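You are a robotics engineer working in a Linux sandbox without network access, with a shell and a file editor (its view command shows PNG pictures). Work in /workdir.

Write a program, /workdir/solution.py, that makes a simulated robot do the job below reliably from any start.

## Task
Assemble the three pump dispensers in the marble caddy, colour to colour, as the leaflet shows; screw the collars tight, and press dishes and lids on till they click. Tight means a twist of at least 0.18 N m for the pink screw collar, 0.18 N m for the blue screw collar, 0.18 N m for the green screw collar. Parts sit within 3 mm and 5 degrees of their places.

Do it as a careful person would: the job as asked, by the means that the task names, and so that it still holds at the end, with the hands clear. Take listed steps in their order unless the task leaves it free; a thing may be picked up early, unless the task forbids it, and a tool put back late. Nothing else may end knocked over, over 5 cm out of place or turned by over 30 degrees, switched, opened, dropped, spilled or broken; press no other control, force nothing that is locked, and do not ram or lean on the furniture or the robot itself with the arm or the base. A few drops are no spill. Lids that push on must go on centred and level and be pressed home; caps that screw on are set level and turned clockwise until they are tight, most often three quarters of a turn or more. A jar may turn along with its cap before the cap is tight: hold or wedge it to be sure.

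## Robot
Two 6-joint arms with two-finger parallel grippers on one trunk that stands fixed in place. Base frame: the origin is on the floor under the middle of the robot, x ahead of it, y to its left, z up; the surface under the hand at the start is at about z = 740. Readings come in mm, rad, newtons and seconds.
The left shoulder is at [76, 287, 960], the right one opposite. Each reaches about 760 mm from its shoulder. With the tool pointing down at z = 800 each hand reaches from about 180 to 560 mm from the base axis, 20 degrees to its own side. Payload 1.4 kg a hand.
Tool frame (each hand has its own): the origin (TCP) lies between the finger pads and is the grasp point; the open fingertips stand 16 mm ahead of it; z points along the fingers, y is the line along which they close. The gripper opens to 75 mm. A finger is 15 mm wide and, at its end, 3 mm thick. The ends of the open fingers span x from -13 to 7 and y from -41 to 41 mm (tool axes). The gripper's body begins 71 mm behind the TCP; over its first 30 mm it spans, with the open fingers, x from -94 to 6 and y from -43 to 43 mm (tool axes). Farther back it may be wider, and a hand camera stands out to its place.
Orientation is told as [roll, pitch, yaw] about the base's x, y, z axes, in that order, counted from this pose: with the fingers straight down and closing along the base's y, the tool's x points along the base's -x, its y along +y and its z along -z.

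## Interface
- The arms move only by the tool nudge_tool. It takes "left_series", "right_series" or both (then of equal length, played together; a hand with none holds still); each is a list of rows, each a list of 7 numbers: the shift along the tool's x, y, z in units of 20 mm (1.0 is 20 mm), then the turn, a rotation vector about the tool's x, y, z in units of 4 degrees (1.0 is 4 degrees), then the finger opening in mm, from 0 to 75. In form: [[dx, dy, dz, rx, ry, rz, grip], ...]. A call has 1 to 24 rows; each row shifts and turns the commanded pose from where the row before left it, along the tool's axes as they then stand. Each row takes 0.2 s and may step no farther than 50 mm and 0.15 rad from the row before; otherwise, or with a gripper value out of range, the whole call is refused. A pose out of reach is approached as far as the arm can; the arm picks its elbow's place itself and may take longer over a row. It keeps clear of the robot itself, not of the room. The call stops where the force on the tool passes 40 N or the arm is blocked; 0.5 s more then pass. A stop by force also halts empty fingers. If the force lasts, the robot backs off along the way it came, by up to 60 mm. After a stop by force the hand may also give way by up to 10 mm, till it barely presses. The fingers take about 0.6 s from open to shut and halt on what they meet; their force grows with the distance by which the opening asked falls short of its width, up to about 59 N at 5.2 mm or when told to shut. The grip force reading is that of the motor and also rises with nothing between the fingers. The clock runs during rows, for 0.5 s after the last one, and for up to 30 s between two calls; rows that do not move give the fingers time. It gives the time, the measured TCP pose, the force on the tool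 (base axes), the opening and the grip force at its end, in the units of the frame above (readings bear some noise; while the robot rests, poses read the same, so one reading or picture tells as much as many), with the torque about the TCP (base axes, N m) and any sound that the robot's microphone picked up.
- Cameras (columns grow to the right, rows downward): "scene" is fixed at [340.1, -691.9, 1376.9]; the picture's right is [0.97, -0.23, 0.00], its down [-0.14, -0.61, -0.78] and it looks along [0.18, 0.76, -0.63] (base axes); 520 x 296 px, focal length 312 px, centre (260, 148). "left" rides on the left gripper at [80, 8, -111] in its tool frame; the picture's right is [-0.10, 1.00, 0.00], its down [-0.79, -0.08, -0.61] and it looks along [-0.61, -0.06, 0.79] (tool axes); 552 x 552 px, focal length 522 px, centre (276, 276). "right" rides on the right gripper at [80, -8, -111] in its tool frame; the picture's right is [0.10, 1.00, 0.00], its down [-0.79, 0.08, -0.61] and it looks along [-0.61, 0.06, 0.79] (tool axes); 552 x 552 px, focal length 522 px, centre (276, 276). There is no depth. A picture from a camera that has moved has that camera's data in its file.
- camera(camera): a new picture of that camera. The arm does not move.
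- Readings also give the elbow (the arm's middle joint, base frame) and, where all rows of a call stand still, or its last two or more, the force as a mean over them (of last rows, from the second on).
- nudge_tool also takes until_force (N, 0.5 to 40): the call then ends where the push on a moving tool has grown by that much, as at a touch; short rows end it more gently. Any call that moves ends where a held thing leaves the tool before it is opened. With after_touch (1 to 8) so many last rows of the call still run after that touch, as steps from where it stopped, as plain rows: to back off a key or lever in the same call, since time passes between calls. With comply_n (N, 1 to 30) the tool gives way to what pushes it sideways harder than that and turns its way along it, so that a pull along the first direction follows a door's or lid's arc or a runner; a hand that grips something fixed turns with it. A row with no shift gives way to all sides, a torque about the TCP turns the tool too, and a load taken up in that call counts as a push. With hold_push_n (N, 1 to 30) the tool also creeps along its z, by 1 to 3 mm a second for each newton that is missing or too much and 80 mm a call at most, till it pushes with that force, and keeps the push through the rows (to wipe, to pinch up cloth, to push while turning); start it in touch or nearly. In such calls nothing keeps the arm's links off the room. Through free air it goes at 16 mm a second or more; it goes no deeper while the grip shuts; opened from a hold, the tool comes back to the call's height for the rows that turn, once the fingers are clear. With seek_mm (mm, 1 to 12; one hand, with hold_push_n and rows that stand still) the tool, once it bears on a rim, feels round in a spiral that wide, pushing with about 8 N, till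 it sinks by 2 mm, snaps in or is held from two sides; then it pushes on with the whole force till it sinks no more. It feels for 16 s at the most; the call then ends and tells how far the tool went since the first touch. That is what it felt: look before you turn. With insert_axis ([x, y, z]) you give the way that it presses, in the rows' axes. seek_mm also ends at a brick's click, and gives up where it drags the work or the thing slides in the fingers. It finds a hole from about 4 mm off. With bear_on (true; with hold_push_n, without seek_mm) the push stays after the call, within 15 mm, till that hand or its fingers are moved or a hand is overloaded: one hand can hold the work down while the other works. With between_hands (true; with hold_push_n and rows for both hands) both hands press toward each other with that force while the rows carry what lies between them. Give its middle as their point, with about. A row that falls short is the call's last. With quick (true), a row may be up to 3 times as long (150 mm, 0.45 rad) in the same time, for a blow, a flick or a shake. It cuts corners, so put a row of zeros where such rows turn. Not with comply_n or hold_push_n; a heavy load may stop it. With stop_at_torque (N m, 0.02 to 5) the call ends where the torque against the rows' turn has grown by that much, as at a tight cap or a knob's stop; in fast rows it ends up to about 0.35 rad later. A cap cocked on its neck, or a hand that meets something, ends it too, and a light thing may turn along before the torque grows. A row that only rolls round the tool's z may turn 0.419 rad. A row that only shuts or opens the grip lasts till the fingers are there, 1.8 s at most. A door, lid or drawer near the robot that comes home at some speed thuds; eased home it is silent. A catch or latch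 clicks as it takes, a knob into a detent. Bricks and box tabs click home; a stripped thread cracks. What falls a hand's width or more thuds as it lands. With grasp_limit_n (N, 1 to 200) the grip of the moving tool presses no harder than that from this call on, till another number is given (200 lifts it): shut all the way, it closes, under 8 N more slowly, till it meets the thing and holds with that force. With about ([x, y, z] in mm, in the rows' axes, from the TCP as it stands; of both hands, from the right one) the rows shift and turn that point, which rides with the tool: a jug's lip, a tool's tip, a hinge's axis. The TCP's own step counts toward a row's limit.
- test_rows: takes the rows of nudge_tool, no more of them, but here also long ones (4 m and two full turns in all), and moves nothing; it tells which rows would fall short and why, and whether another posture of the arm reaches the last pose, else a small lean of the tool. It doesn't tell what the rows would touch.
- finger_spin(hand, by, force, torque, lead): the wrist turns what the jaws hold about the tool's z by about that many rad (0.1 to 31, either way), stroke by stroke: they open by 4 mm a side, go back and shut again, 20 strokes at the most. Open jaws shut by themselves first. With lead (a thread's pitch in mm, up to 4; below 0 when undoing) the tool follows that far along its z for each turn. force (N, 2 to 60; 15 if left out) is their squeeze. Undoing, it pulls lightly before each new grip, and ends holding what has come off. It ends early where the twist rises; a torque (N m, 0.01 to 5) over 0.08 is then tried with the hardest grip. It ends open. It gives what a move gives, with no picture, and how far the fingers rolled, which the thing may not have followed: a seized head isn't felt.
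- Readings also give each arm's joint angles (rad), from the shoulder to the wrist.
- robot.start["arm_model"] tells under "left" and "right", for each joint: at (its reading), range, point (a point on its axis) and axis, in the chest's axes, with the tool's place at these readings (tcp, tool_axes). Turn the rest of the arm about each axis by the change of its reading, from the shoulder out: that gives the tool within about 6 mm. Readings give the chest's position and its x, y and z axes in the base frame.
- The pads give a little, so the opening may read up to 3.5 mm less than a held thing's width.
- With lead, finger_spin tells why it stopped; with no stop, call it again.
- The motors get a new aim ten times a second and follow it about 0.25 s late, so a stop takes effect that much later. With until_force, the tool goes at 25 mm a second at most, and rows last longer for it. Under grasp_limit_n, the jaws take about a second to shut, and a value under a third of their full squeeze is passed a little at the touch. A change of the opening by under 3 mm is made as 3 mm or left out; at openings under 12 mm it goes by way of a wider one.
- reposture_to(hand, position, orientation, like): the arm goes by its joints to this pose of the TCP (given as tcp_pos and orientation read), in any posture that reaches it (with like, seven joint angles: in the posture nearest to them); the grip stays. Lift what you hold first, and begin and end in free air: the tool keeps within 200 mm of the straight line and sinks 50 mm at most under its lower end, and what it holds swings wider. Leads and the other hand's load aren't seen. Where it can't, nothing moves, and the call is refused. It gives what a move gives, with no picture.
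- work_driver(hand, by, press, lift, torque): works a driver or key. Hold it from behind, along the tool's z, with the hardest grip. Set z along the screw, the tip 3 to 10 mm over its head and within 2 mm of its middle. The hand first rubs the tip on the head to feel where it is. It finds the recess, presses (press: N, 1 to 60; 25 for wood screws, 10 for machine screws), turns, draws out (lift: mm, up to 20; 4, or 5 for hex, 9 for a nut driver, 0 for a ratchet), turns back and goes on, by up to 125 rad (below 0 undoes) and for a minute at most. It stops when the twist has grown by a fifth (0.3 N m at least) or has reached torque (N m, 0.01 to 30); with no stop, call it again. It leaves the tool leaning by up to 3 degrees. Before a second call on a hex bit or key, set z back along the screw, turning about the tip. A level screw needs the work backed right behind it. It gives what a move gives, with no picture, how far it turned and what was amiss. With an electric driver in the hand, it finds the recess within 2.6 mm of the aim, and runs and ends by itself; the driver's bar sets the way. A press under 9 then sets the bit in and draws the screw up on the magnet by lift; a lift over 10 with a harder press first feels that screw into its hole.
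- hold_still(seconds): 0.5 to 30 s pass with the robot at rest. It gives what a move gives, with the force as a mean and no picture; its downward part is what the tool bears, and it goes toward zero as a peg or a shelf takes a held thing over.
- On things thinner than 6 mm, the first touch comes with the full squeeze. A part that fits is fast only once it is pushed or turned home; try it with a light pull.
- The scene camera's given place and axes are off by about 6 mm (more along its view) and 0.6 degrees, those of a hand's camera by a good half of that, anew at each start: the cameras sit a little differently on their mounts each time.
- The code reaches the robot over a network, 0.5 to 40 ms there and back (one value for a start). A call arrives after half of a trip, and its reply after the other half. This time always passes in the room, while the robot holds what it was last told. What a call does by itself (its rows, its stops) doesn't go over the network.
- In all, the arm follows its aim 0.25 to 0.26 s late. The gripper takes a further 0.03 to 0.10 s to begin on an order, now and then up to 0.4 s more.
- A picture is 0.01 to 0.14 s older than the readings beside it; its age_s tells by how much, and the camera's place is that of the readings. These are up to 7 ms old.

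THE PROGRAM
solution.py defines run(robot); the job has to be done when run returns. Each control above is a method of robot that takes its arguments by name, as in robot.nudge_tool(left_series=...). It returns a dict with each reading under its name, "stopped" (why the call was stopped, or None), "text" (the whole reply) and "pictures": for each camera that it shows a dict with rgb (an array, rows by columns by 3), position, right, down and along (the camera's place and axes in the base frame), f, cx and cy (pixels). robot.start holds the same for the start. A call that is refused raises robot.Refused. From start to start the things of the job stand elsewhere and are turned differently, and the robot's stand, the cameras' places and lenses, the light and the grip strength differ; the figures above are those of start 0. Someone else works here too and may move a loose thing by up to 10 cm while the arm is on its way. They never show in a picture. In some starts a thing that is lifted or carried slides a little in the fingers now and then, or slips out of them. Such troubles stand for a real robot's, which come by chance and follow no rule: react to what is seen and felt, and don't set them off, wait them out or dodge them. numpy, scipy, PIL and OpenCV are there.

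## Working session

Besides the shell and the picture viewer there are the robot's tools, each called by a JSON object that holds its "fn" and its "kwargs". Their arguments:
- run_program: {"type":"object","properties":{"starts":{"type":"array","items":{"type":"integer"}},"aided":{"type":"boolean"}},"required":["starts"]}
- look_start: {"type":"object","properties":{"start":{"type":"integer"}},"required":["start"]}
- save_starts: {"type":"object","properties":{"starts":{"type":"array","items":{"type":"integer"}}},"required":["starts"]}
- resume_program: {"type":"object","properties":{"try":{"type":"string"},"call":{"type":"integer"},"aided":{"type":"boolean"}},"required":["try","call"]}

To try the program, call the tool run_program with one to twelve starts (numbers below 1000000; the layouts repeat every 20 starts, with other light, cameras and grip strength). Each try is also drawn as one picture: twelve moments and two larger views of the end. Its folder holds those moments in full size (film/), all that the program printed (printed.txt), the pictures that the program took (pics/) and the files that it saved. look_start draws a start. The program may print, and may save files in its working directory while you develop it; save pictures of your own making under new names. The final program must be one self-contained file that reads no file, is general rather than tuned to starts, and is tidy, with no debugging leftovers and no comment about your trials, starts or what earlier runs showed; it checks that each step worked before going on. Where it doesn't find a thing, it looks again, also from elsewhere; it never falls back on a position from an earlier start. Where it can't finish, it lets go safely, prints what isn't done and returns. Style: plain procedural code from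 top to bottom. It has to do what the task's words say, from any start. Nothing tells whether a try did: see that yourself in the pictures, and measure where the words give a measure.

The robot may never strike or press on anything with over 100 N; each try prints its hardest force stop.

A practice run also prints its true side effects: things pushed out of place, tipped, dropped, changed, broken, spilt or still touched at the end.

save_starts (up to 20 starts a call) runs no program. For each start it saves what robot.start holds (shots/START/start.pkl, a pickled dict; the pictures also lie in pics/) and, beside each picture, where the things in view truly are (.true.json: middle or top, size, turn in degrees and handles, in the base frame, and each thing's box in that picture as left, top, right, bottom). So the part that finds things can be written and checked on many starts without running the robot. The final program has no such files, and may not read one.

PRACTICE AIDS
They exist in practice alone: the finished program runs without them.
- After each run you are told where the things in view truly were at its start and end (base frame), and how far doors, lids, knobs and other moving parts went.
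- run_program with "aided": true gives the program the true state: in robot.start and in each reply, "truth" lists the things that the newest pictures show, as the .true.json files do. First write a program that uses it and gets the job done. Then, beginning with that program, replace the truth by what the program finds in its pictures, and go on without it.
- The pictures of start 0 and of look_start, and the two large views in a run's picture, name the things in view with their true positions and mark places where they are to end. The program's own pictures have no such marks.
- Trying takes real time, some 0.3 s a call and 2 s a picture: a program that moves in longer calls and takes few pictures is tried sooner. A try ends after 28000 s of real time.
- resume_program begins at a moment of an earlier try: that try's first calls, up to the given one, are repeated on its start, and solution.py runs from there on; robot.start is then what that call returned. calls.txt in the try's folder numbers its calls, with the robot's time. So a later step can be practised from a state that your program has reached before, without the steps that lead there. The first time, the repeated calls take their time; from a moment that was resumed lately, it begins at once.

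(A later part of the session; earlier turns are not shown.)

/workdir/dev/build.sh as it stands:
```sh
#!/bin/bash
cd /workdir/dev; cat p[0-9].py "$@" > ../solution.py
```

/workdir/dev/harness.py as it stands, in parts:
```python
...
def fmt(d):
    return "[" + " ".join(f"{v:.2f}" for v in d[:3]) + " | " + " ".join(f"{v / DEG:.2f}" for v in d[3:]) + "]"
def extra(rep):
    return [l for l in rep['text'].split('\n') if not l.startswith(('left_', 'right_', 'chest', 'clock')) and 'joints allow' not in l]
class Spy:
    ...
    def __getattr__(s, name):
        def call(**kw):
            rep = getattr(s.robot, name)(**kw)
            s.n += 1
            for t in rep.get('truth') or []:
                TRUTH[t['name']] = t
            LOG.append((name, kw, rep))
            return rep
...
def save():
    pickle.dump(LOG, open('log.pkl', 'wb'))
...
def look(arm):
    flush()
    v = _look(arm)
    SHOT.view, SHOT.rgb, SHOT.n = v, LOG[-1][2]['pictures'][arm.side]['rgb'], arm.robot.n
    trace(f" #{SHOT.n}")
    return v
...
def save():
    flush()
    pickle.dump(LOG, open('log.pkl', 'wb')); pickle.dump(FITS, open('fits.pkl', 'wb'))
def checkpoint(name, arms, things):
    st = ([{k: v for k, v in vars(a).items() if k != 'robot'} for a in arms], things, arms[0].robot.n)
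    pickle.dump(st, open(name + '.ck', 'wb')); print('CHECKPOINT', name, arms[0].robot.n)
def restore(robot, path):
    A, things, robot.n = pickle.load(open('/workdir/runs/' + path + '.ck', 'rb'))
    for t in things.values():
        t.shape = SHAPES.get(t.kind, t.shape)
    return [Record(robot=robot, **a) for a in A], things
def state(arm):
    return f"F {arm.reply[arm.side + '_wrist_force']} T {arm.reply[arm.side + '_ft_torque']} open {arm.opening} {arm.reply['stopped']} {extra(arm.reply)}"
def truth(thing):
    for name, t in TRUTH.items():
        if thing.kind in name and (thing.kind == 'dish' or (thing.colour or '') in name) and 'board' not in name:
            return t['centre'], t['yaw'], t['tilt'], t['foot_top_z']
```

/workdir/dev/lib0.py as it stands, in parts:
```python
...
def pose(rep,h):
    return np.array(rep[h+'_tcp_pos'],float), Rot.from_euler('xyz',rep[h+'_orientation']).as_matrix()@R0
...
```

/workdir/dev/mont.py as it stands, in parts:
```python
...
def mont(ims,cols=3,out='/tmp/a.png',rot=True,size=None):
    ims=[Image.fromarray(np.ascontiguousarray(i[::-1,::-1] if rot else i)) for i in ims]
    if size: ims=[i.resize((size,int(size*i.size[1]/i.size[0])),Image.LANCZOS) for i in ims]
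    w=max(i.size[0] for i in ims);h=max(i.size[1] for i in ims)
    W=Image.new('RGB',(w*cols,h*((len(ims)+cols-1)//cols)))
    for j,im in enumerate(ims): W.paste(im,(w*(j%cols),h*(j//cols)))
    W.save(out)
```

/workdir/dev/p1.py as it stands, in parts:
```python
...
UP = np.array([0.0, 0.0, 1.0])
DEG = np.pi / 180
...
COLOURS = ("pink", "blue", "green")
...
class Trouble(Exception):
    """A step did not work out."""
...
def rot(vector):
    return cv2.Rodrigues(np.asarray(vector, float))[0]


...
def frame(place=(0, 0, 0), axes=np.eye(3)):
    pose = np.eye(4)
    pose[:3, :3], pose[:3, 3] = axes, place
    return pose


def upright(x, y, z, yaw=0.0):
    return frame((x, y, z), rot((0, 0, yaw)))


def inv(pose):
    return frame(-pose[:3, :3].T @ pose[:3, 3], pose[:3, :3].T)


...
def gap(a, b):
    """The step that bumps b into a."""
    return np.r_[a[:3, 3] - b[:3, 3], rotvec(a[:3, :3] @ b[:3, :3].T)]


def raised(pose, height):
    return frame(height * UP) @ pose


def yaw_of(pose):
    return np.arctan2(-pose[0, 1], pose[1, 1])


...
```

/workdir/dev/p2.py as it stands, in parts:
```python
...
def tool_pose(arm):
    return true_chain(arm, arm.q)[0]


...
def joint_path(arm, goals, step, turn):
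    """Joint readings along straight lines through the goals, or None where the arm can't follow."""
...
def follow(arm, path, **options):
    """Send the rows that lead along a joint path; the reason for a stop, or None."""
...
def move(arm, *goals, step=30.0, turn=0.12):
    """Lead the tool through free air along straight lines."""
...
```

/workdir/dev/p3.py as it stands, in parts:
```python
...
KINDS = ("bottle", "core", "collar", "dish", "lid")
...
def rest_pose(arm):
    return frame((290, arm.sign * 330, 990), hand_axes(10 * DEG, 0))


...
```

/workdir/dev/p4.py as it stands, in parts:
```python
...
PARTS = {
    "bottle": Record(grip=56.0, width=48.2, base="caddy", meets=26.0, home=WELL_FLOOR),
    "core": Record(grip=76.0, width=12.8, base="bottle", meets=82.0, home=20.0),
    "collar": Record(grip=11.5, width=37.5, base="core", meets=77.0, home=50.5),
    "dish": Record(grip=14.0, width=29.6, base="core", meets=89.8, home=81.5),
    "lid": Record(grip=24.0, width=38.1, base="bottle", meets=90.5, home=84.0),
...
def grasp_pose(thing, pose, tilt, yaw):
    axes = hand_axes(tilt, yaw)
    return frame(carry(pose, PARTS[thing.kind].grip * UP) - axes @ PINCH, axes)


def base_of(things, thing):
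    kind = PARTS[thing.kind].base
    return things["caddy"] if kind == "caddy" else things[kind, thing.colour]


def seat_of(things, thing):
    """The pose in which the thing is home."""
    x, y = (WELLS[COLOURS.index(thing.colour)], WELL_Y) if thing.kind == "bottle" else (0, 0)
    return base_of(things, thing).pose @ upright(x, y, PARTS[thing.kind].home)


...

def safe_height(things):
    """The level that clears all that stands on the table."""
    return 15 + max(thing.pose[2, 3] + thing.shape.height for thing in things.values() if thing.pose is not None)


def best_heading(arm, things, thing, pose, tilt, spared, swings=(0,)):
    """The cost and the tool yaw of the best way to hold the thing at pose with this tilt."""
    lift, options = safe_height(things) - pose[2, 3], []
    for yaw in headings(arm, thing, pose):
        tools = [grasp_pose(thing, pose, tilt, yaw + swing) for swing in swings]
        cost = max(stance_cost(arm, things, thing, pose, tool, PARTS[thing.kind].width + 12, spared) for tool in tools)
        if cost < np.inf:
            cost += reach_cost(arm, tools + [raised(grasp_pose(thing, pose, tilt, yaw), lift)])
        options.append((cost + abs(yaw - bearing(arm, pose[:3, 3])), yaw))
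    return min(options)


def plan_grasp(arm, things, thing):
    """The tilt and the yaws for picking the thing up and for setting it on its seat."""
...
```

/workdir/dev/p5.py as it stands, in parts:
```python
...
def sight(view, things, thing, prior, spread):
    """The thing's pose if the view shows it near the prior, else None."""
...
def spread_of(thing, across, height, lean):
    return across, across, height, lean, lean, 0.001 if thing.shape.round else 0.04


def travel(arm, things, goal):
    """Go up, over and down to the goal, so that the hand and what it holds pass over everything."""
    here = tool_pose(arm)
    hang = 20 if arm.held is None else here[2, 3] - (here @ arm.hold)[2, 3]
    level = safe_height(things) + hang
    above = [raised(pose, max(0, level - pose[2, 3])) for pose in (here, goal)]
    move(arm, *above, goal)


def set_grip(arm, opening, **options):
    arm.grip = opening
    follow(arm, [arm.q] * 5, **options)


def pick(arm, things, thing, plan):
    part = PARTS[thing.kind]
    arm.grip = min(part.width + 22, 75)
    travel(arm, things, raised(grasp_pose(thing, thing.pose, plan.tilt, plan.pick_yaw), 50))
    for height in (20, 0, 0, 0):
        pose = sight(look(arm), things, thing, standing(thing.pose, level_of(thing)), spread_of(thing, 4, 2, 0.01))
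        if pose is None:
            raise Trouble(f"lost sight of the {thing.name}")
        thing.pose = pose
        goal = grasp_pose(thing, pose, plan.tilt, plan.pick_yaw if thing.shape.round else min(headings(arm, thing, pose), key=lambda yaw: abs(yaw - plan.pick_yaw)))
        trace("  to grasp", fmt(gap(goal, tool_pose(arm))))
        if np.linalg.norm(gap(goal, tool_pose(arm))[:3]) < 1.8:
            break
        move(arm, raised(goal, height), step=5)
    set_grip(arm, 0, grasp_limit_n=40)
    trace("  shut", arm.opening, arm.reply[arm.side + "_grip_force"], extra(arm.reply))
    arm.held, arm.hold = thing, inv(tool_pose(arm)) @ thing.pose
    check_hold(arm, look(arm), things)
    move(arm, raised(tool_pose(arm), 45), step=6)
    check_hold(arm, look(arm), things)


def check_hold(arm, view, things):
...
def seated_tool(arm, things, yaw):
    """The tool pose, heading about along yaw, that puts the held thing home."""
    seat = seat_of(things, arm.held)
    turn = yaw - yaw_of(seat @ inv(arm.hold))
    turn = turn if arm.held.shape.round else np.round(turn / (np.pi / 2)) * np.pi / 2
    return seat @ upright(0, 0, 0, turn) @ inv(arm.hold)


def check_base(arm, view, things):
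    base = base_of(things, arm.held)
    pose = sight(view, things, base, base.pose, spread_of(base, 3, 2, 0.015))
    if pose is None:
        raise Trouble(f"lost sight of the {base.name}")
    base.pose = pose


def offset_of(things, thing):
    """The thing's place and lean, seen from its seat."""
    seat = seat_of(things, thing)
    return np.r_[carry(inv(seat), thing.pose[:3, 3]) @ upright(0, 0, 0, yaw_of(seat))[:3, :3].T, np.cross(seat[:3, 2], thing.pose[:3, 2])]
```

```bash
cd /workdir; sed -n '/CHECKPOINT setup/,/CHECKPOINT bottleblue/p' runs/009_start0/printed.txt | cut -c1-170; ls runs/009_start0 | tr '\n' ' '; cat > dev/ov.py <<'E'
import sys,glob; from mont import mont; from PIL import Image; import numpy as np
run=glob.glob('/workdir/runs/'+sys.argv[1]+'*')[0]; ns=sys.argv[2].split(',')
def get(n):
    if n[0]=='r':
        import pickle; L=pickle.load(open(run+'/log.pkl','rb')); p=[l for l in L if l[0]=='camera' and l[2].get('n')==int(n[1:])][0][2]['pictures']; return np.array(Image.fromarray(list(p.values())[0]['rgb'][:415][::-1,::-1]).resize((1104,830),Image.BICUBIC))
    return np.array(Image.open(f'{run}/ov{int(n):04d}.jpg'))
mont([get(n) for n in ns],cols=min(len(ns),2 if len(ns)<=4 else 3),rot=False,size=int(sys.argv[3]) if len(sys.argv)>3 else (760 if len(ns)<=4 else 552))
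E
sed -i "s/            s.n += 1/            s.n += 1; rep['n'] = s.n/" dev/harness.py; ./py dev/ov.py 009 111,118,124,135,140,127
```

```text
CHECKPOINT setup 48
green bottle namespace(cost=np.float64(8.634862416092922), tilt=np.float64(0.5235987755982988), pick_yaw=np.float64(-0.3172082168806688), place_yaw=np.float64(0.004599941
 #50
    green bottle q 0.66 n 78 tint 1.00 [0.22 0.16 1.22 | -0.08 -0.25 -0.75] sd [0.53 0.44 0.27 | 0.34 0.35 0.49]
  to grasp [0.80 1.16 -53.76 | -0.31 -0.02 -0.92]
 #52
    green bottle q 0.81 n 159 tint 1.00 [-0.22 1.43 1.65 | 0.67 -0.63 1.27] sd [0.23 0.19 0.11 | 0.16 0.21 0.28]
  to grasp [-1.49 -1.57 -20.02 | 0.12 0.15 1.02]
 #54
    green bottle q 0.85 n 193 tint 1.00 [0.12 -2.11 1.62 | 0.67 -0.40 -0.19] sd [0.17 0.12 0.08 | 0.12 0.15 0.23]
  to grasp [-0.18 -1.84 -0.53 | -0.05 0.35 0.38]
 #56
    green bottle q 0.83 n 190 tint 1.00 [-0.07 -0.30 1.75 | 0.60 -0.33 -0.04] sd [0.16 0.13 0.08 | 0.12 0.14 0.23]
  to grasp [-0.16 -0.69 -0.01 | 0.20 0.27 -0.08]
  shut 47.5 34.8 []
 #58
    green bottle q 0.86 n 180 tint 1.00 [0.03 0.04 0.22 | 0.17 -0.15 0.00] sd [0.18 0.13 0.08 | 0.12 0.16 0.27]
 #60
    green bottle q 0.90 n 188 tint 1.00 [-0.31 -0.43 -0.00 | -0.38 0.25 -0.47] sd [0.12 0.12 0.09 | 0.11 0.12 0.25]
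 #62
    green bottle q 0.86 n 181 tint 1.00 [-0.06 -0.17 -0.08 | -0.14 0.10 -0.22] sd [0.12 0.13 0.08 | 0.12 0.12 0.25]
    caddy q 1.00 n 58 tint 0.00 [0.16 0.96 0.67 | -0.13 0.63 -0.00] sd [0.38 0.17 0.40 | 0.36 0.58 0.43]
  OFF [2.45 -0.83 48.27 | 0.31 -1.40 -0.00] F [0.4, -0.6, -0.7] T [0.01, -0.02, -0.02] open 47.5 None []
 #64
    green bottle q 0.84 n 179 tint 1.00 [-0.01 -0.12 0.02 | -0.09 -0.01 -0.10] sd [0.12 0.14 0.08 | 0.12 0.12 0.25]
    caddy q 1.00 n 66 tint 0.00 [0.28 0.65 -0.24 | -0.03 0.34 0.02] sd [0.28 0.12 0.28 | 0.29 0.53 0.34]
  OFF [-0.22 0.25 38.86 | -0.15 -0.66 0.00] F [0.3, -0.6, -0.2] T [0.03, 0.04, -0.01] open 47.5 None []
 #66
    green bottle q 0.85 n 183 tint 1.00 [-0.09 0.50 0.05 | 0.41 0.02 0.53] sd [0.11 0.15 0.08 | 0.14 0.12 0.24]
    caddy q 0.90 n 63 tint 0.00 [-0.20 -0.14 0.03 | -0.13 0.13 -0.24] sd [0.32 0.14 0.30 | 0.27 0.53 0.30]
  OFF [-0.82 1.69 19.43 | 1.04 0.09 -0.02] F [-0.6, -0.7, 0.1] T [-0.02, -0.02, 0.02] open 47.5 None []
 #68
    green bottle q 0.85 n 151 tint 1.00 [0.51 0.40 -0.07 | 0.32 -0.30 0.39] sd [0.25 0.16 0.08 | 0.14 0.21 0.28]
    caddy q 0.92 n 85 tint 0.00 [0.32 -0.36 0.01 | 0.26 -0.74 0.21] sd [0.59 0.19 0.48 | 0.17 0.28 0.19]
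  OFF [0.59 0.09 8.50 | -0.05 0.20 0.00] F [1.5, -0.9, -0.5] T [0.01, -0.01, 0.02] open 47.5 None []
 #70
    green bottle q 0.86 n 155 tint 1.00 [0.03 0.03 0.00 | 0.02 -0.03 0.05] sd [0.25 0.15 0.09 | 0.14 0.21 0.29]
    caddy q 1.00 n 86 tint 0.00 [0.14 -0.15 -0.15 | -0.00 -0.11 0.02] sd [0.58 0.18 0.47 | 0.17 0.27 0.18]
  OFF [0.42 0.21 8.68 | -0.02 0.31 -0.00] F [0.9, -0.4, 0.2] T [0.03, -0.04, 0.02] open 47.5 None []
 #72
    green bottle q 0.87 n 150 tint 1.00 [0.04 0.02 -0.00 | 0.02 -0.02 -0.01] sd [0.27 0.18 0.08 | 0.16 0.21 0.29]
    caddy q 1.00 n 105 tint 1.00 [-0.46 -0.41 -0.14 | -0.01 -0.15 0.01] sd [0.38 0.12 0.31 | 0.14 0.17 0.13]
  OFF [0.79 0.58 2.58 | 0.07 0.10 -0.00] F [-0.3, -0.5, -0.6] T [0.02, 0.0, -0.01] open 47.5 None []
 #75
    green bottle q 0.77 n 144 tint 1.00 [0.72 0.20 0.18 | -0.07 -0.44 0.17] sd [0.27 0.26 0.14 | 0.22 0.24 0.33]
([487.0, -28.0, 789.0], -90.0, 0, [748.0, 830.0])
CHECKPOINT bottlegreen 75
blue bottle namespace(cost=np.float64(9.138505997812777), tilt=np.float64(0.4363323129985824), pick_yaw=np.float64(-0.31631431926246445), place_yaw=np.float64(-1.56593277
 #77
    blue bottle q 0.81 n 89 tint 1.00 [0.46 -0.58 0.16 | 0.10 -0.13 0.11] sd [0.55 0.48 0.34 | 0.35 0.36 0.54]
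  to grasp [-0.88 -1.02 -59.22 | 0.13 0.63 0.02]
 #79
    blue bottle q 0.78 n 157 tint 1.00 [-0.50 -0.78 0.12 | 0.24 -0.26 -0.16] sd [0.23 0.20 0.12 | 0.18 0.21 0.29]
  to grasp [-1.39 0.41 -19.61 | 0.24 0.16 0.00]
 #81
    blue bottle q 0.82 n 194 tint 1.00 [-0.09 0.64 0.25 | 0.34 -0.11 0.06] sd [0.12 0.13 0.09 | 0.11 0.12 0.24]
  to grasp [0.58 0.24 1.40 | 0.20 -0.10 0.05]
  shut 47.5 34.3 []
 #83
    blue bottle q 0.86 n 184 tint 1.00 [0.21 0.24 0.33 | 0.17 -0.12 0.09] sd [0.13 0.12 0.09 | 0.12 0.13 0.25]
 #85
    blue bottle q 0.88 n 187 tint 1.00 [0.04 -0.18 -0.05 | -0.15 0.02 -0.11] sd [0.11 0.13 0.09 | 0.12 0.12 0.24]
 #87
    blue bottle q 0.88 n 188 tint 0.88 [0.01 0.11 0.15 | -0.05 -0.03 -0.01] sd [0.13 0.12 0.09 | 0.13 0.11 0.25]
    caddy q 1.00 n 80 tint 1.00 [-0.67 -1.72 -0.16 | 0.01 0.14 -0.16] sd [0.22 0.47 0.33 | 0.62 0.63 0.23]
  OFF [6.65 2.20 49.58 | 0.47 -0.58 -0.00] F [1.4, 0.2, -0.1] T [0.07, 0.0, 0.0] open 47.5 None []
 #89
    blue bottle q 0.87 n 185 tint 0.88 [0.11 0.06 -0.03 | 0.07 -0.12 0.07] sd [0.12 0.11 0.09 | 0.12 0.10 0.24]
    caddy q 1.00 n 83 tint 1.00 [0.03 0.05 0.56 | -0.02 0.10 0.02] sd [0.18 0.43 0.19 | 0.38 0.63 0.13]
  OFF [-2.99 0.94 32.71 | 0.20 0.14 -0.00] F [1.2, 0.8, -1.9] T [0.0, -0.03, 0.03] open 47.5 None []
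 #91
    blue bottle q 0.88 n 186 tint 0.88 [-0.02 -0.01 0.01 | -0.01 0.03 -0.00] sd [0.13 0.11 0.09 | 0.12 0.11 0.26]
    caddy q 1.00 n 91 tint 1.00 [-0.10 0.52 -0.68 | -0.06 0.07 0.06] sd [0.16 0.38 0.18 | 0.37 0.56 0.15]
  OFF [1.29 -1.33 29.02 | -0.04 -0.47 0.00] F [-0.9, 0.4, -0.8] T [0.01, 0.0, 0.0] open 47.5 None []
 #93
    blue bottle q 0.86 n 158 tint 0.88 [0.03 -0.27 0.04 | -0.26 -0.01 0.06] sd [0.15 0.22 0.09 | 0.21 0.13 0.29]
    caddy q 0.98 n 90 tint 1.00 [0.07 0.52 -0.08 | 0.03 0.13 0.03] sd [0.13 0.35 0.14 | 0.30 0.53 0.12]
  OFF [-0.06 -1.30 15.61 | -0.43 -0.34 0.00] F [0.3, 0.5, 1.0] T [0.04, -0.02, -0.01] open 47.5 None []
 #95
    blue bottle q 0.88 n 158 tint 0.88 [-0.09 -0.08 0.06 | -0.12 0.08 -0.12] sd [0.18 0.23 0.09 | 0.21 0.15 0.30]
    caddy q 1.00 n 92 tint 1.00 [-0.24 -0.78 -0.12 | 0.01 -0.04 -0.07] sd [0.12 0.31 0.13 | 0.25 0.50 0.11]
  OFF [-0.35 -0.35 6.81 | -0.25 0.23 0.00] F [-0.3, 0.5, 0.3] T [0.03, -0.05, 0.0] open 47.5 None []
 #97
    blue bottle q 0.87 n 151 tint 0.88 [-0.05 -0.03 0.04 | -0.06 0.04 -0.05] sd [0.21 0.25 0.08 | 0.21 0.18 0.30]
    caddy q 1.00 n 98 tint 1.00 [0.05 -0.25 -0.23 | 0.06 -0.33 -0.03] sd [0.10 0.25 0.12 | 0.22 0.42 0.10]
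  OFF [0.18 -0.56 0.54 | -0.41 0.57 0.00] F [1.4, 0.6, 3.3] T [-0.03, -0.02, 0.0] open 47.5 None []
 #100
    blue bottle q 0.78 n 149 tint 0.75 [0.94 0.07 1.37 | -0.56 -0.28 0.20] sd [0.22 0.24 0.14 | 0.24 0.19 0.32]
([487.0, 40.0, 789.0], -180.0, 0, [748.0, 830.0])
CHECKPOINT bottleblue 100
bottleblue.ck bottlegreen.ck bottlepink.ck calls.txt film film.png fits.pkl log.pkl ov0008.jpg ov0010.jpg ov0012.jpg ov0014.jpg ov0016.jpg ov0018.jpg ov0020.jpg ov0022.jpg ov0025.jpg ov0028.jpg ov0030.jpg ov0032.jpg ov0034.jpg ov0036.jpg ov0038.jpg ov0040.jpg ov0042.jpg ov0045.jpg ov0047.jpg ov0050.jpg ov0052.jpg ov0054.jpg ov0056.jpg ov0058.jpg ov0060.jpg ov0062.jpg ov0064.jpg ov0066.jpg ov0068.jpg ov0070.jpg ov0072.jpg ov0075.jpg ov0077.jpg ov0079.jpg ov0081.jpg ov0083.jpg ov0085.jpg ov0087.jpg ov0089.jpg ov0091.jpg ov0093.jpg ov0095.jpg ov0097.jpg ov0100.jpg ov0102.jpg ov0104.jpg ov0106.jpg ov0108.jpg ov0110.jpg ov0112.jpg ov0114.jpg ov0116.jpg ov0118.jpg ov0120.jpg ov0122.jpg ov0124.jpg ov0127.jpg ov0129.jpg ov0131.jpg ov0133.jpg ov0135.jpg ov0138.jpg ov0140.jpg pics printed.txt setup.ck solution.py Traceback (most recent call last):
  File "/workdir/dev/ov.py", line 7, in <module>
    mont([get(n) for n in ns],cols=min(len(ns),2 if len(ns)<=4 else 3),rot=False,size=int(sys.argv[3]) if len(sys.argv)>3 else (760 if len(ns)<=4 else 552))
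          ~~~^^^
  File "/workdir/dev/ov.py", line 6, in get
    return np.array(Image.open(f'{run}/ov{int(n):04d}.jpg'))
                    ~~~~~~~~~~^^^^^^^^^^^^^^^^^^^^^^^^^^^^^
    fp = builtins.open(filename, "rb")
FileNotFoundError: [Errno 2] No such file or directory: '/workdir/runs/009_start0/ov0111.jpg'
```

View /tmp/a.png

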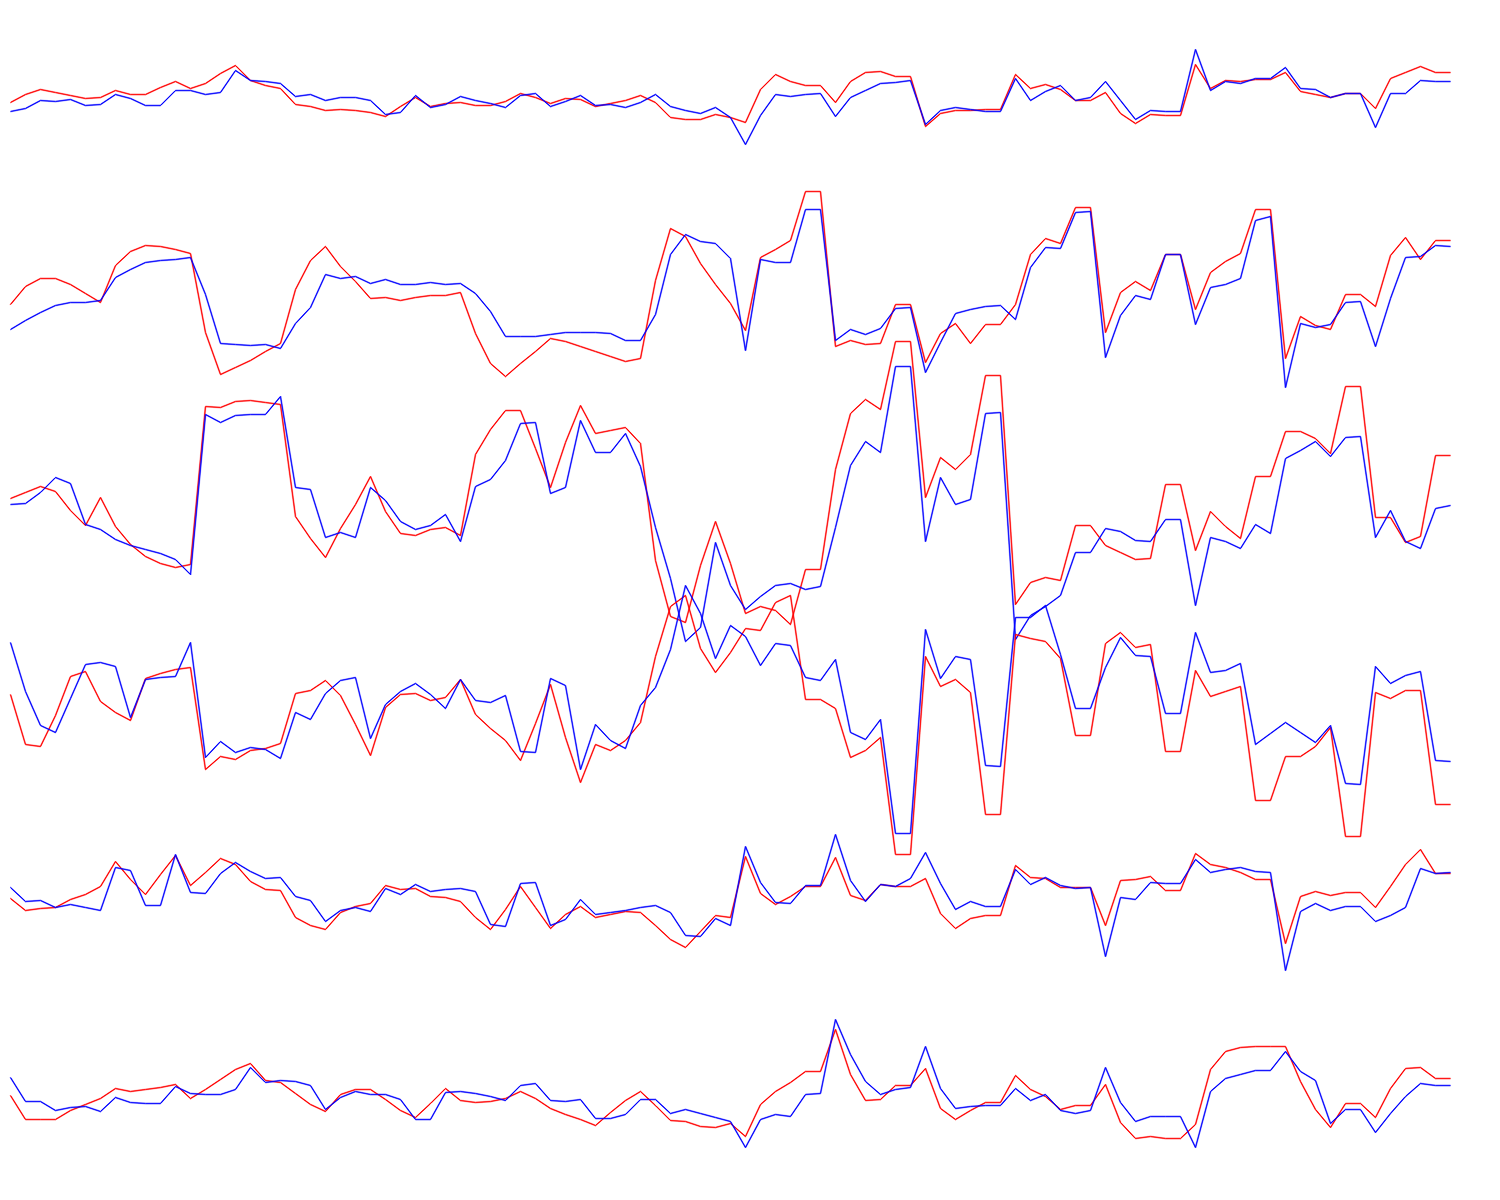

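```bash
cd /workdir; ./py dev/ov.py 009 56,66,97,135,140,127
```

```text
(no output)
```

View /tmp/a.png

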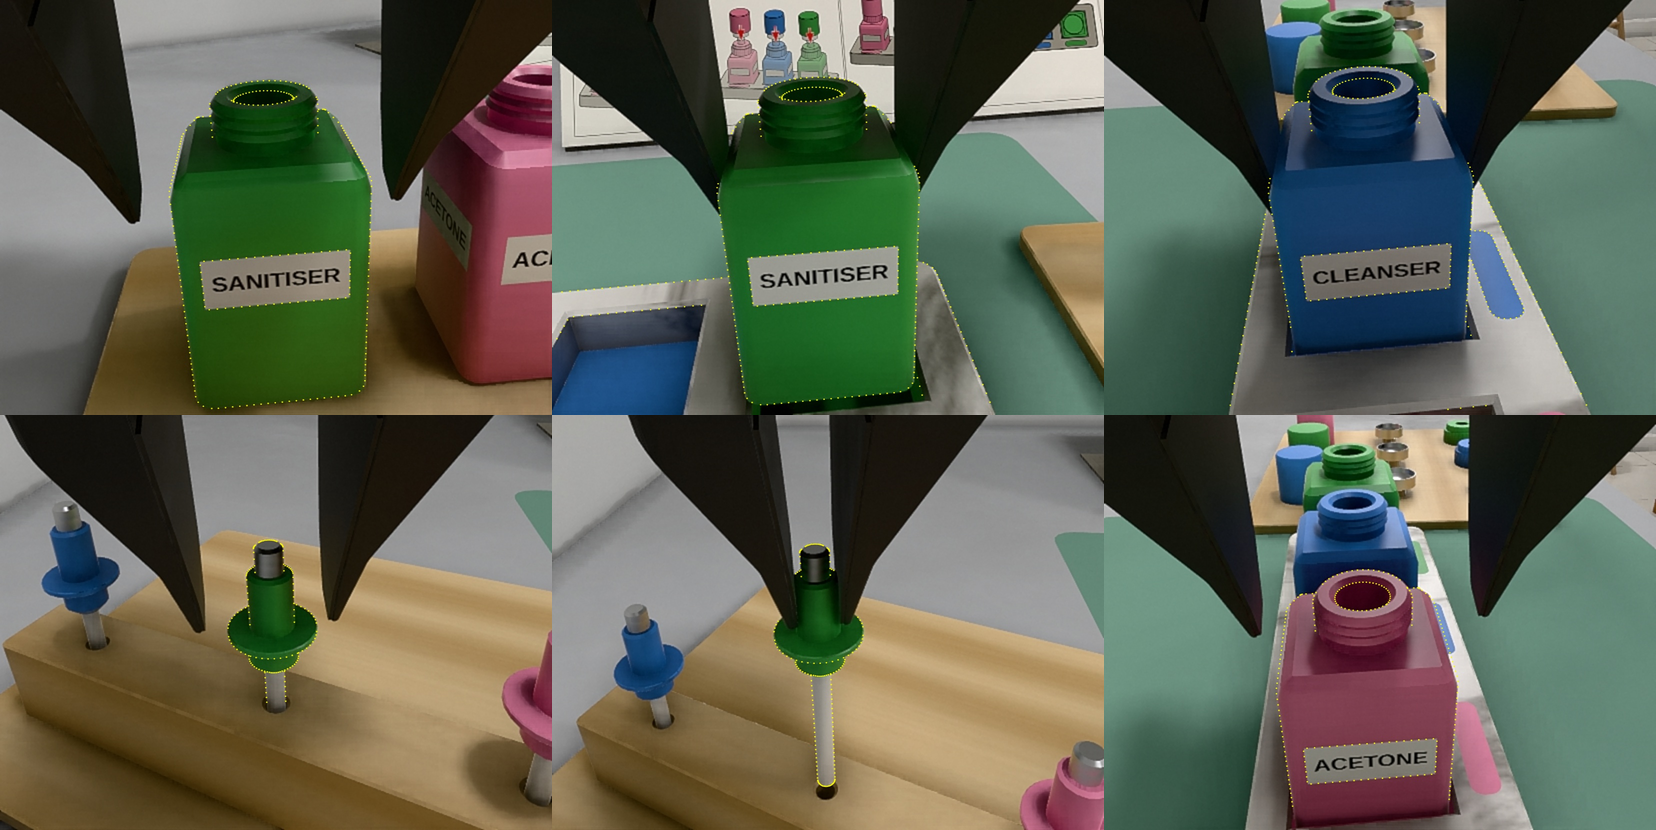

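```bash
cd /workdir; ./py - <<'E'
s=open('/workdir/dev/p4.py').read()
s=s.replace('''def safe_height(things):
    """The level that clears all that stands on the table."""
    return 15 + max(thing.pose[2, 3] + thing.shape.height for thing in things.values() if thing.pose is not None)''','''def safe_height(things, held):
    """The level that clears all that stands on the table."""
    return 15 + max(thing.pose[2, 3] + thing.shape.height for thing in things.values()
                    if thing.pose is not None and thing is not held)''')
s=s.replace("lift, options = safe_height(things) - pose[2, 3], []","lift, options = max(safe_height(things, thing) - pose[2, 3], 40) + 8, []")
open('/workdir/dev/p4.py','w').write(s)
s=open('/workdir/dev/p5.py').read()
s=s.replace("safe_height(things) + hang","safe_height(things, arm.held) + hang")
open('/workdir/dev/p5.py','w').write(s)
E
cat > dev/x5.py <<'E'
def run(robot):
    robot = Spy(robot)
    try:
        arms, things = restore(robot, '009_start0/bottlepink')
        arm = arms[0]
        for kind in KINDS[1:2]:
          for c in COLOURS[::-1]:
            thing = things[kind, c]; part = PARTS[kind]
            plan = plan_grasp(arm, things, thing); print(thing.name, plan)
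            pick(arm, things, thing, plan)
            over = part.meets - part.home
            travel(arm, things, raised(seated_tool(arm, things, plan.place_yaw), over + 20))
            for h in (over + 8, over - 15, 20, -4):
                v = look(arm); check_hold(arm, v, things); check_base(arm, v, things)
                print('  OFF', fmt(offset_of(things, thing)), state(arm))
                follow(arm, joint_path(arm, [raised(seated_tool(arm, things, plan.place_yaw), h)] * 2, 4, 0.1), until_force=12)
            v = look(arm); check_hold(arm, v, things); check_base(arm, v, things)
            print('  OFF', fmt(offset_of(things, thing)), state(arm))
            set_grip(arm, part.width + 22); arm.held = None; thing.fitted = True
            move(arm, raised(tool_pose(arm), 30), step=8)
            thing.pose = seat_of(things, thing)
            v = look(arm); b = base_of(things, thing); b.pose = sight(v, things, b, b.pose, spread_of(b, 2, 2, 0.02)); thing.pose = seat_of(things, thing)
            sight(v, things, thing, thing.pose, spread_of(thing, 2, 2, 0.02)); print(truth(thing))
        travel(arm, things, rest_pose(arm))
        arm = arms[1]
        thing = things['collar', 'pink']
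        plan = plan_grasp(arm, things, thing); print(thing.name, plan)
        pick(arm, things, thing, plan)
        travel(arm, things, raised(seated_tool(arm, things, plan.place_yaw), 55))
        v = look(arm); check_hold(arm, v, things)
        b = things['bottle', 'pink']; b.pose = sight(v, things, b, b.pose, spread_of(b, 4, 3, 0.02)); things['core', 'pink'].pose = seat_of(things, things['core', 'pink'])
        check_base(arm, v, things)
        checkpoint('collar', arms, things)
    except Trouble as e:
        print('TROUBLE', e)
    finally:
        save()
E
dev/build.sh harness.py x5.py
```

```text
(no output)
```

{"fn": "resume_program", "kwargs": {"try": "009_start0", "call": 127, "aided": true}}

```text
start 0: the program ran to its end; ended at 178 s after 15 calls; force stops 0; side effects: pump core green is still touched; picture: runs/010_start0/film.png
truly, at the start (base frame, mm): marble dispenser caddy middle [483.0, 40.0, 753.0], turned -90.0 degrees; pink square bottle middle [493.0, 342.0, 789.0], turned -108.0 degrees; pink pump core middle [365.0, 306.0, 795.0], turned -108.0 degrees; blue square bottle middle [469.0, 271.0, 789.0], turned -108.0 degrees; green square bottle middle [517.0, 414.0, 789.0], turned -108.0 degrees; pink screw collar middle [367.0, -167.0, 758.0], turned -93.0 degrees; steel pump dish middle [445.0, -171.0, 757.0], turned -93.0 degrees; pink dust lid middle [514.0, -325.0, 767.0], turned -93.0 degrees; blue screw collar middle [363.0, -242.0, 758.0], turned -93.0 degrees; steel pump dish middle [440.0, -246.0, 757.0], turned -93.0 degrees; blue dust lid middle [522.0, -175.0, 767.0], turned -93.0 degrees; green screw collar middle [358.0, -317.0, 758.0], turned -93.0 degrees; steel pump dish middle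 [436.0, -321.0, 757.0], turned -93.0 degrees; green dust lid middle [518.0, -250.0, 767.0], turned -93.0 degrees; right pump dispenser parts board middle [440.0, -246.0, 744.0], turned -93.0 degrees; left pump dispenser parts board middle [445.0, 358.0, 762.0], turned -108.0 degrees
truly, at the end (base frame, mm): marble dispenser caddy middle [483.0, 40.0, 753.0], turned -90.0 degrees; pink square bottle middle [487.0, 108.0, 789.0], turned 180.0 degrees; blue square bottle middle [487.0, 40.0, 789.0], turned -180.0 degrees; green square bottle middle [487.0, -28.0, 789.0], turned -90.0 degrees; green pump core middle [491.0, -26.0, 903.0], turned -159.0 degrees; pink screw collar middle [367.0, -167.0, 758.0], turned -93.0 degrees; steel pump dish middle [445.0, -171.0, 757.0], turned -93.0 degrees; pink dust lid middle [514.0, -325.0, 767.0], turned -93.0 degrees; blue screw collar middle [363.0, -242.0, 758.0], turned -93.0 degrees; steel pump dish middle [440.0, -246.0, 757.0], turned -93.0 degrees; blue dust lid middle [522.0, -175.0, 767.0], turned -93.0 degrees; green screw collar middle [358.0, -317.0, 758.0], turned -93.0 degrees; steel pump dish middle [436.0, -321.0, 757.0], turned -93.0 degrees; green dust lid middle [518.0, -250.0, 767.0], turned -93.0 degrees; right pump dispenser parts board middle [440.0, -246.0, 744.0], turned -93.0 degrees; pump dispenser leaflet middle [814.0, -59.0, 873.0], turned -90.0 degrees
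green core namespace(cost=np.float64(8.52252278769079), tilt=np.float64(0.5235987755982988), pick_yaw=np.float64(0.23843200243114146), place_yaw=np.float64(-0.6532888517670721))
 #129
    green core q 0.97 n 71 tint 1.00 [-0.48 1.51 1.07 | 0.34 0.06 0.00] sd [0.62 0.34 0.51 | 0.27 0.41 0.06]
  to grasp [-1.03 2.39 -51.24 | 0.42 0.68 0.79]
 #131
    green core q 0.97 n 83 tint 1.00 [-0.23 0.13 0.97 | 0.42 0.10 -0.00] sd [0.60 0.23 0.38 | 0.18 0.40 0.06]
  to grasp [-1.23 -0.34 -23.34 | 0.26 0.48 -0.06]
 #133
    green core q 0.96 n 85 tint 1.00 [-0.48 -0.98 0.53 | 0.42 0.26 -0.00] sd [0.62 0.22 0.29 | 0.18 0.40 0.06]
  to grasp [0.84 -2.37 1.04 | -0.11 -0.24 -0.45]
 #135
    green core q 0.97 n 85 tint 1.00 [0.67 -0.85 1.23 | 0.42 0.24 -0.00] sd [0.62 0.22 0.29 | 0.17 0.38 0.06]
  to grasp [1.07 -1.87 1.56 | -0.10 -0.20 -0.19]
  shut 11.8 36.1 []
 #138
    green core q 0.95 n 62 tint 1.00 [0.01 0.24 0.13 | 0.23 0.26 0.00] sd [0.73 0.24 0.34 | 0.22 0.65 0.06]
 #140
    green core q 0.99 n 95 tint 1.00 [1.02 0.05 0.13 | 0.10 -1.03 -0.00] sd [0.49 0.13 0.40 | 0.13 0.41 0.06]
 #142
    green core q 0.83 n 90 tint 1.00 [0.14 -0.27 -0.04 | -0.21 -0.09 0.00] sd [0.42 0.34 0.52 | 0.24 0.28 0.06]
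    green bottle q 0.00 n 0 tint 0.00 [0.00 0.00 0.00 | 0.00 0.00 0.00] sd [3.00 3.00 2.00 | 0.86 0.86 2.29]
TROUBLE lost sight of the green bottle
```

```bash
cd /workdir; ./py dev/ov.py 010 r142 600; tail -3 runs/010_start0/calls.txt
```

```text
140 173.2 s camera
141 177.7 s nudge_tool
142 177.7 s camera
```

View /tmp/a.png

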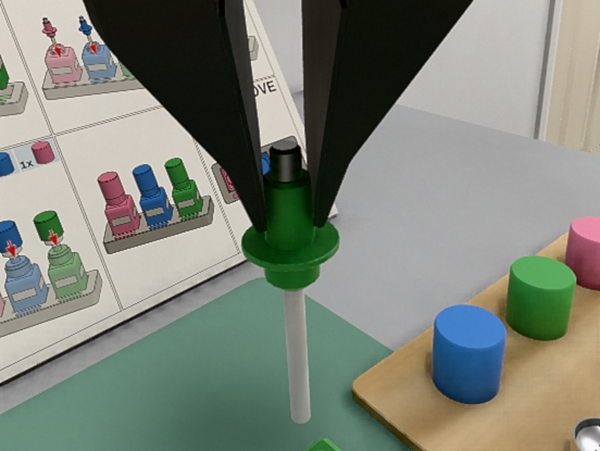

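```bash
cd /workdir; ./py - <<'E'
s=open('/workdir/dev/p5.py').read()
s=s.replace('''    if pose is None:
        raise Trouble(f"lost sight of the {base.name}")
    base.pose = pose''','''    if pose is not None:
        base.pose = pose


def stand_off(pose, distance):
    return frame(-distance * rot(UP * yaw_of(pose))[:, 0]) @ pose''')
open('/workdir/dev/p5.py','w').write(s)
s=open('/workdir/dev/x5.py').read()
s=s.replace('''            travel(arm, things, raised(seated_tool(arm, things, plan.place_yaw), over + 20))
            for h in (over + 8, over - 15, 20, -4):''','''            travel(arm, things, stand_off(raised(seated_tool(arm, things, plan.place_yaw), over + 20), 70))
            v = look(arm); check_hold(arm, v, things); check_base(arm, v, things)
            move(arm, raised(seated_tool(arm, things, plan.place_yaw), over + 20), step=15)
            for h in (over - 8, 25, -4):''')
s=s.replace("travel(arm, things, raised(seated_tool(arm, things, plan.place_yaw), 55))","travel(arm, things, stand_off(raised(seated_tool(arm, things, plan.place_yaw), 55), 60))")
open('/workdir/dev/x5.py','w').write(s)
E
dev/build.sh harness.py x5.py
```

```text
(no output)
```

{"fn": "resume_program", "kwargs": {"try": "009_start0", "call": 127, "aided": true}}

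```text
start 0: the program ran to its end; ended at 273 s after 85 calls; force stops 0; side effects: pump collar pink is still touched; picture: runs/011_start0/film.png
truly, at the start (base frame, mm): marble dispenser caddy middle [483.0, 40.0, 753.0], turned -90.0 degrees; pink square bottle middle [493.0, 342.0, 789.0], turned -108.0 degrees; pink pump core middle [365.0, 306.0, 795.0], turned -108.0 degrees; blue square bottle middle [469.0, 271.0, 789.0], turned -108.0 degrees; green square bottle middle [517.0, 414.0, 789.0], turned -108.0 degrees; pink screw collar middle [367.0, -167.0, 758.0], turned -93.0 degrees; steel pump dish middle [445.0, -171.0, 757.0], turned -93.0 degrees; pink dust lid middle [514.0, -325.0, 767.0], turned -93.0 degrees; blue screw collar middle [363.0, -242.0, 758.0], turned -93.0 degrees; steel pump dish middle [440.0, -246.0, 757.0], turned -93.0 degrees; blue dust lid middle [522.0, -175.0, 767.0], turned -93.0 degrees; green screw collar middle [358.0, -317.0, 758.0], turned -93.0 degrees; steel pump dish middle [436.0, -321.0, 757.0], turned -93.0 degrees; green dust lid middle [518.0, -250.0, 767.0], turned -93.0 degrees; right pump dispenser parts board middle [440.0, -246.0, 744.0], turned -93.0 degrees; left pump dispenser parts board middle [445.0, 358.0, 762.0], turned -108.0 degrees
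truly, at the end (base frame, mm): marble dispenser caddy middle [483.0, 40.0, 753.0], turned -90.0 degrees; pink square bottle middle [487.0, 108.0, 789.0], turned 180.0 degrees; pink pump core middle [488.0, 108.0, 813.0], turned -134.0 degrees; blue square bottle middle [487.0, 40.0, 789.0], turned 180.0 degrees; blue pump core middle [487.0, 39.0, 813.0], turned -163.0 degrees; green square bottle middle [487.0, -28.0, 789.0], turned -90.0 degrees; green pump core middle [487.0, -28.0, 813.0], turned -160.0 degrees; pink screw collar middle [442.0, 61.0, 887.0], turned -148.0 degrees; steel pump dish middle [445.0, -171.0, 757.0], turned -93.0 degrees; pink dust lid middle [514.0, -325.0, 767.0], turned -93.0 degrees; blue screw collar middle [363.0, -242.0, 758.0], turned -93.0 degrees; steel pump dish middle [440.0, -246.0, 757.0], turned -93.0 degrees; blue dust lid middle [522.0, -175.0, 767.0], turned -93.0 degrees; green screw collar middle [358.0, -317.0, 758.0], turned -93.0 degrees; steel pump dish middle [436.0, -321.0, 757.0], turned -93.0 degrees; green dust lid middle [518.0, -250.0, 767.0], turned -93.0 degrees
FF [0.40 0.51 54.98 | 0.20 0.69 0.01] F [-0.9, 0.1, -0.3] T [0.02, 0.01, 0.02] open 11.8 None []
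 #191
    pink core q 0.93 n 53 tint 1.00 [-0.15 0.26 -0.05 | 0.20 0.15 0.00] sd [0.73 0.44 0.52 | 0.43 0.75 0.06]
    pink bottle q 0.91 n 133 tint 1.00 [-1.24 0.31 -1.42 | -0.18 0.50 0.64] sd [0.30 0.18 0.26 | 0.19 0.29 0.27]
  OFF [0.93 0.46 25.77 | 0.27 -0.15 -0.00] F [3.7, -0.9, -0.5] T [-0.03, 0.01, 0.01] open 11.8 None []
 #193
    pink core q 0.87 n 36 tint 1.00 [-0.62 -0.00 0.25 | -0.12 0.13 0.00] sd [1.08 0.74 0.52 | 0.60 0.94 0.06]
    pink bottle q 0.93 n 151 tint 1.00 [1.45 0.04 1.01 | -0.09 -0.15 -0.02] sd [0.29 0.17 0.21 | 0.20 0.30 0.16]
  OFF [0.44 0.29 -0.15 | 0.14 -0.15 -0.00] F [-2.1, 0.1, 2.7] T [0.01, 0.02, -0.02] open 11.8 None []
 #196
    pink bottle q 0.94 n 135 tint 1.00 [-0.02 -0.32 0.56 | 0.03 0.09 0.04] sd [0.35 0.19 0.26 | 0.22 0.35 0.19]
    pink core q 0.92 n 45 tint 1.00 [0.24 0.25 0.00 | 0.05 0.03 -0.00] sd [0.99 0.60 0.80 | 0.43 0.64 0.06]
([488.0, 108.0, 813.0], -134.0, 0, [768.0, 858.0])
pink collar namespace(cost=np.float64(10.35934181516701), tilt=np.float64(0.6108652381980153), pick_yaw=np.float64(1.728468024519269), place_yaw=np.float64(0.7651522875030077))
 #199
    pink collar q 0.93 n 80 tint 1.00 [0.32 1.01 0.10 | -0.03 -0.06 -0.00] sd [0.14 0.41 0.30 | 0.40 0.40 0.06]
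  to grasp [-1.58 2.48 -54.33 | 0.05 0.18 0.59]
 #201
    pink collar q 0.87 n 79 tint 1.00 [0.07 -0.53 0.72 | 0.02 -0.04 -0.00] sd [0.14 0.42 0.21 | 0.36 0.39 0.06]
  to grasp [0.23 -1.85 -17.43 | 0.04 0.22 -0.07]
 #203
    pink collar q 0.90 n 78 tint 1.00 [0.56 -1.12 0.77 | 0.02 -0.05 -0.00] sd [0.14 0.44 0.17 | 0.35 0.35 0.06]
  to grasp [1.48 -1.47 -0.12 | 0.11 -0.04 -0.05]
 #205
    pink collar q 0.95 n 80 tint 1.00 [-0.00 -0.34 1.02 | 0.08 -0.15 -0.00] sd [0.14 0.46 0.16 | 0.36 0.34 0.06]
  to grasp [1.49 -0.18 1.76 | -0.20 -0.31 -0.02]
  shut 37.0 34.5 []
 #208
    pink collar q 0.95 n 68 tint 1.00 [-1.81 0.18 0.42 | -0.13 0.37 -0.00] sd [0.19 0.52 0.18 | 0.45 0.49 0.06]
 #210
    pink collar q 0.95 n 67 tint 1.00 [-0.12 -0.02 -0.01 | -0.19 0.32 -0.00] sd [0.18 0.47 0.17 | 0.43 0.49 0.06]
 #212
    pink collar q 0.91 n 66 tint 1.00 [0.07 -0.10 -0.07 | -0.18 -0.08 -0.00] sd [0.33 0.38 0.17 | 0.41 0.40 0.06]
    pink bottle q 0.90 n 101 tint 1.00 [-0.83 3.51 0.31 | -0.01 -0.21 0.16] sd [0.49 0.61 0.38 | 0.50 0.44 0.31]
    pink core q 0.00 n 0 tint 1.00 [0.00 0.00 0.00 | 0.00 0.00 0.00] sd [3.00 3.00 2.00 | 0.86 0.86 0.06]
CHECKPOINT collar 212
```

```bash
cd /workdir; grep -E "OFF|^\(|CHECK|TROU|shut|namesp" runs/011_start0/printed.txt | cut -c1-150
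```

```text
green core namespace(cost=np.float64(8.52252278769079), tilt=np.float64(0.5235987755982988), pick_yaw=np.float64(0.23843200243114146), place_yaw=np.fl
  shut 11.5 36.5 []
  OFF [2.25 1.66 80.37 | -0.12 -0.44 -0.00] F [-1.5, 1.1, -1.1] T [0.02, 0.04, 0.03] open 11.8 None []
  OFF [-0.37 -0.71 57.16 | 0.71 0.16 -0.01] F [-0.2, -0.7, 0.8] T [-0.01, 0.01, 0.0] open 11.8 None []
  OFF [-4.42 -0.66 22.25 | 0.46 0.94 -0.00] F [0.9, -0.4, 0.1] T [0.03, 0.01, 0.02] open 11.8 None []
  OFF [-0.09 -0.72 0.32 | -0.35 -0.13 -0.00] F [0.5, 0.6, 1.8] T [0.05, 0.03, -0.04] open 11.8 None []
([487.0, -28.0, 813.0], -160.0, 0, [768.0, 858.0])
blue core namespace(cost=np.float64(7.3933237276930015), tilt=np.float64(0.4363323129985824), pick_yaw=np.float64(0.40912110197072243), place_yaw=np.f
  shut 11.5 35.5 []
  OFF [-1.59 0.96 79.21 | -0.16 -0.13 -0.00] F [-0.3, -0.4, -0.6] T [-0.03, -0.03, 0.01] open 11.8 None []
  OFF [-0.04 -0.23 56.40 | 0.51 -0.14 -0.00] F [0.8, -0.2, 0.7] T [-0.01, 0.0, 0.03] open 11.8 None []
  OFF [-0.35 -1.90 25.11 | 0.57 0.65 -0.00] F [0.4, -0.9, 1.3] T [0.02, -0.02, -0.02] open 11.8 None []
  OFF [0.02 -0.48 0.11 | -0.08 -0.06 0.00] F [-0.4, -1.0, 5.9] T [0.04, 0.1, 0.0] open 11.8 None []
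([487.0, 39.0, 813.0], -163.0, 0, [768.0, 858.0])
pink core namespace(cost=np.float64(7.809808294705654), tilt=np.float64(0.3490658503988659), pick_yaw=np.float64(0.023982247096960015), place_yaw=np.f
  shut 11.8 34.7 []
  OFF [0.71 -0.45 79.80 | -0.27 -0.24 -0.00] F [-1.4, 0.5, 0.0] T [-0.02, -0.01, 0.01] open 11.8 None []
  OFF [0.40 0.51 54.98 | 0.20 0.69 0.01] F [-0.9, 0.1, -0.3] T [0.02, 0.01, 0.02] open 11.8 None []
  OFF [0.93 0.46 25.77 | 0.27 -0.15 -0.00] F [3.7, -0.9, -0.5] T [-0.03, 0.01, 0.01] open 11.8 None []
  OFF [0.44 0.29 -0.15 | 0.14 -0.15 -0.00] F [-2.1, 0.1, 2.7] T [0.01, 0.02, -0.02] open 11.8 None []
([488.0, 108.0, 813.0], -134.0, 0, [768.0, 858.0])
pink collar namespace(cost=np.float64(10.35934181516701), tilt=np.float64(0.6108652381980153), pick_yaw=np.float64(1.728468024519269), place_yaw=np.fl
  shut 37.0 34.5 []
CHECKPOINT collar 212
```

```bash
cd /workdir; cat > dev/x6.py <<'E'
def both(arm, things):
    thing = arm.held
    v = look(arm); check_hold(arm, v, things)
    b = things['bottle', thing.colour]; p = sight(v, things, b, b.pose, spread_of(b, 3, 2, 0.02))
    if p is not None: b.pose = p
    c = things['core', thing.colour]; c.pose = seat_of(things, c)
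    p = sight(v, things, c, c.pose, spread_of(c, 0.4, 0.3, 0.005))
    if p is not None: c.pose = p
    print('  OFF', fmt(offset_of(things, thing)), state(arm))
def run(robot):
    robot = Spy(robot)
    try:
        arms, things = restore(robot, '011_start0/collar')
        arm = arms[1]; thing = arm.held; yaw = 44 * DEG + 30 * DEG
        move(arm, raised(seated_tool(arm, things, yaw), 55), step=15)
        for h in (42, 24, 12, 0, -2):
            both(arm, things)
            follow(arm, joint_path(arm, [raised(seated_tool(arm, things, yaw), h)] * 2, 4, 0.1), until_force=10)
        both(arm, things)
        checkpoint('set', arms, things)
        for k in range(9):
            here = tool_pose(arm); seat = seat_of(things, thing)
            poses = [seat @ upright(0, 0, -0.1 * j, -j * 6 * DEG) @ inv(seat) @ here for j in range(1, 11)]
            follow(arm, joint_path(arm, poses + poses[-1:], 10, 0.12), stop_at_torque=0.3)
            print('TURN', (yaw_of(tool_pose(arm)) - yaw_of(here)) / DEG, truth(thing))
            both(arm, things)
            if arm.reply['stopped'] or extra(arm.reply): break
            set_grip(arm, 48); arm.held = None
            goal = grasp_pose(thing, thing.pose, 35 * DEG, yaw)
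            move(arm, goal, step=10); move(arm, goal, step=10)
            v = look(arm); thing.pose = sight(v, things, thing, thing.pose, spread_of(thing, 2, 2, 0.02))
            print('   regrip', fmt(gap(tool_pose(arm), goal)))
            set_grip(arm, 0); arm.held, arm.hold = thing, inv(tool_pose(arm)) @ thing.pose
        checkpoint('turned', arms, things)
    except Trouble as e:
        print('TROUBLE', e)
    finally:
        save()
E
dev/build.sh harness.py x6.py
```

```text
(no output)
```

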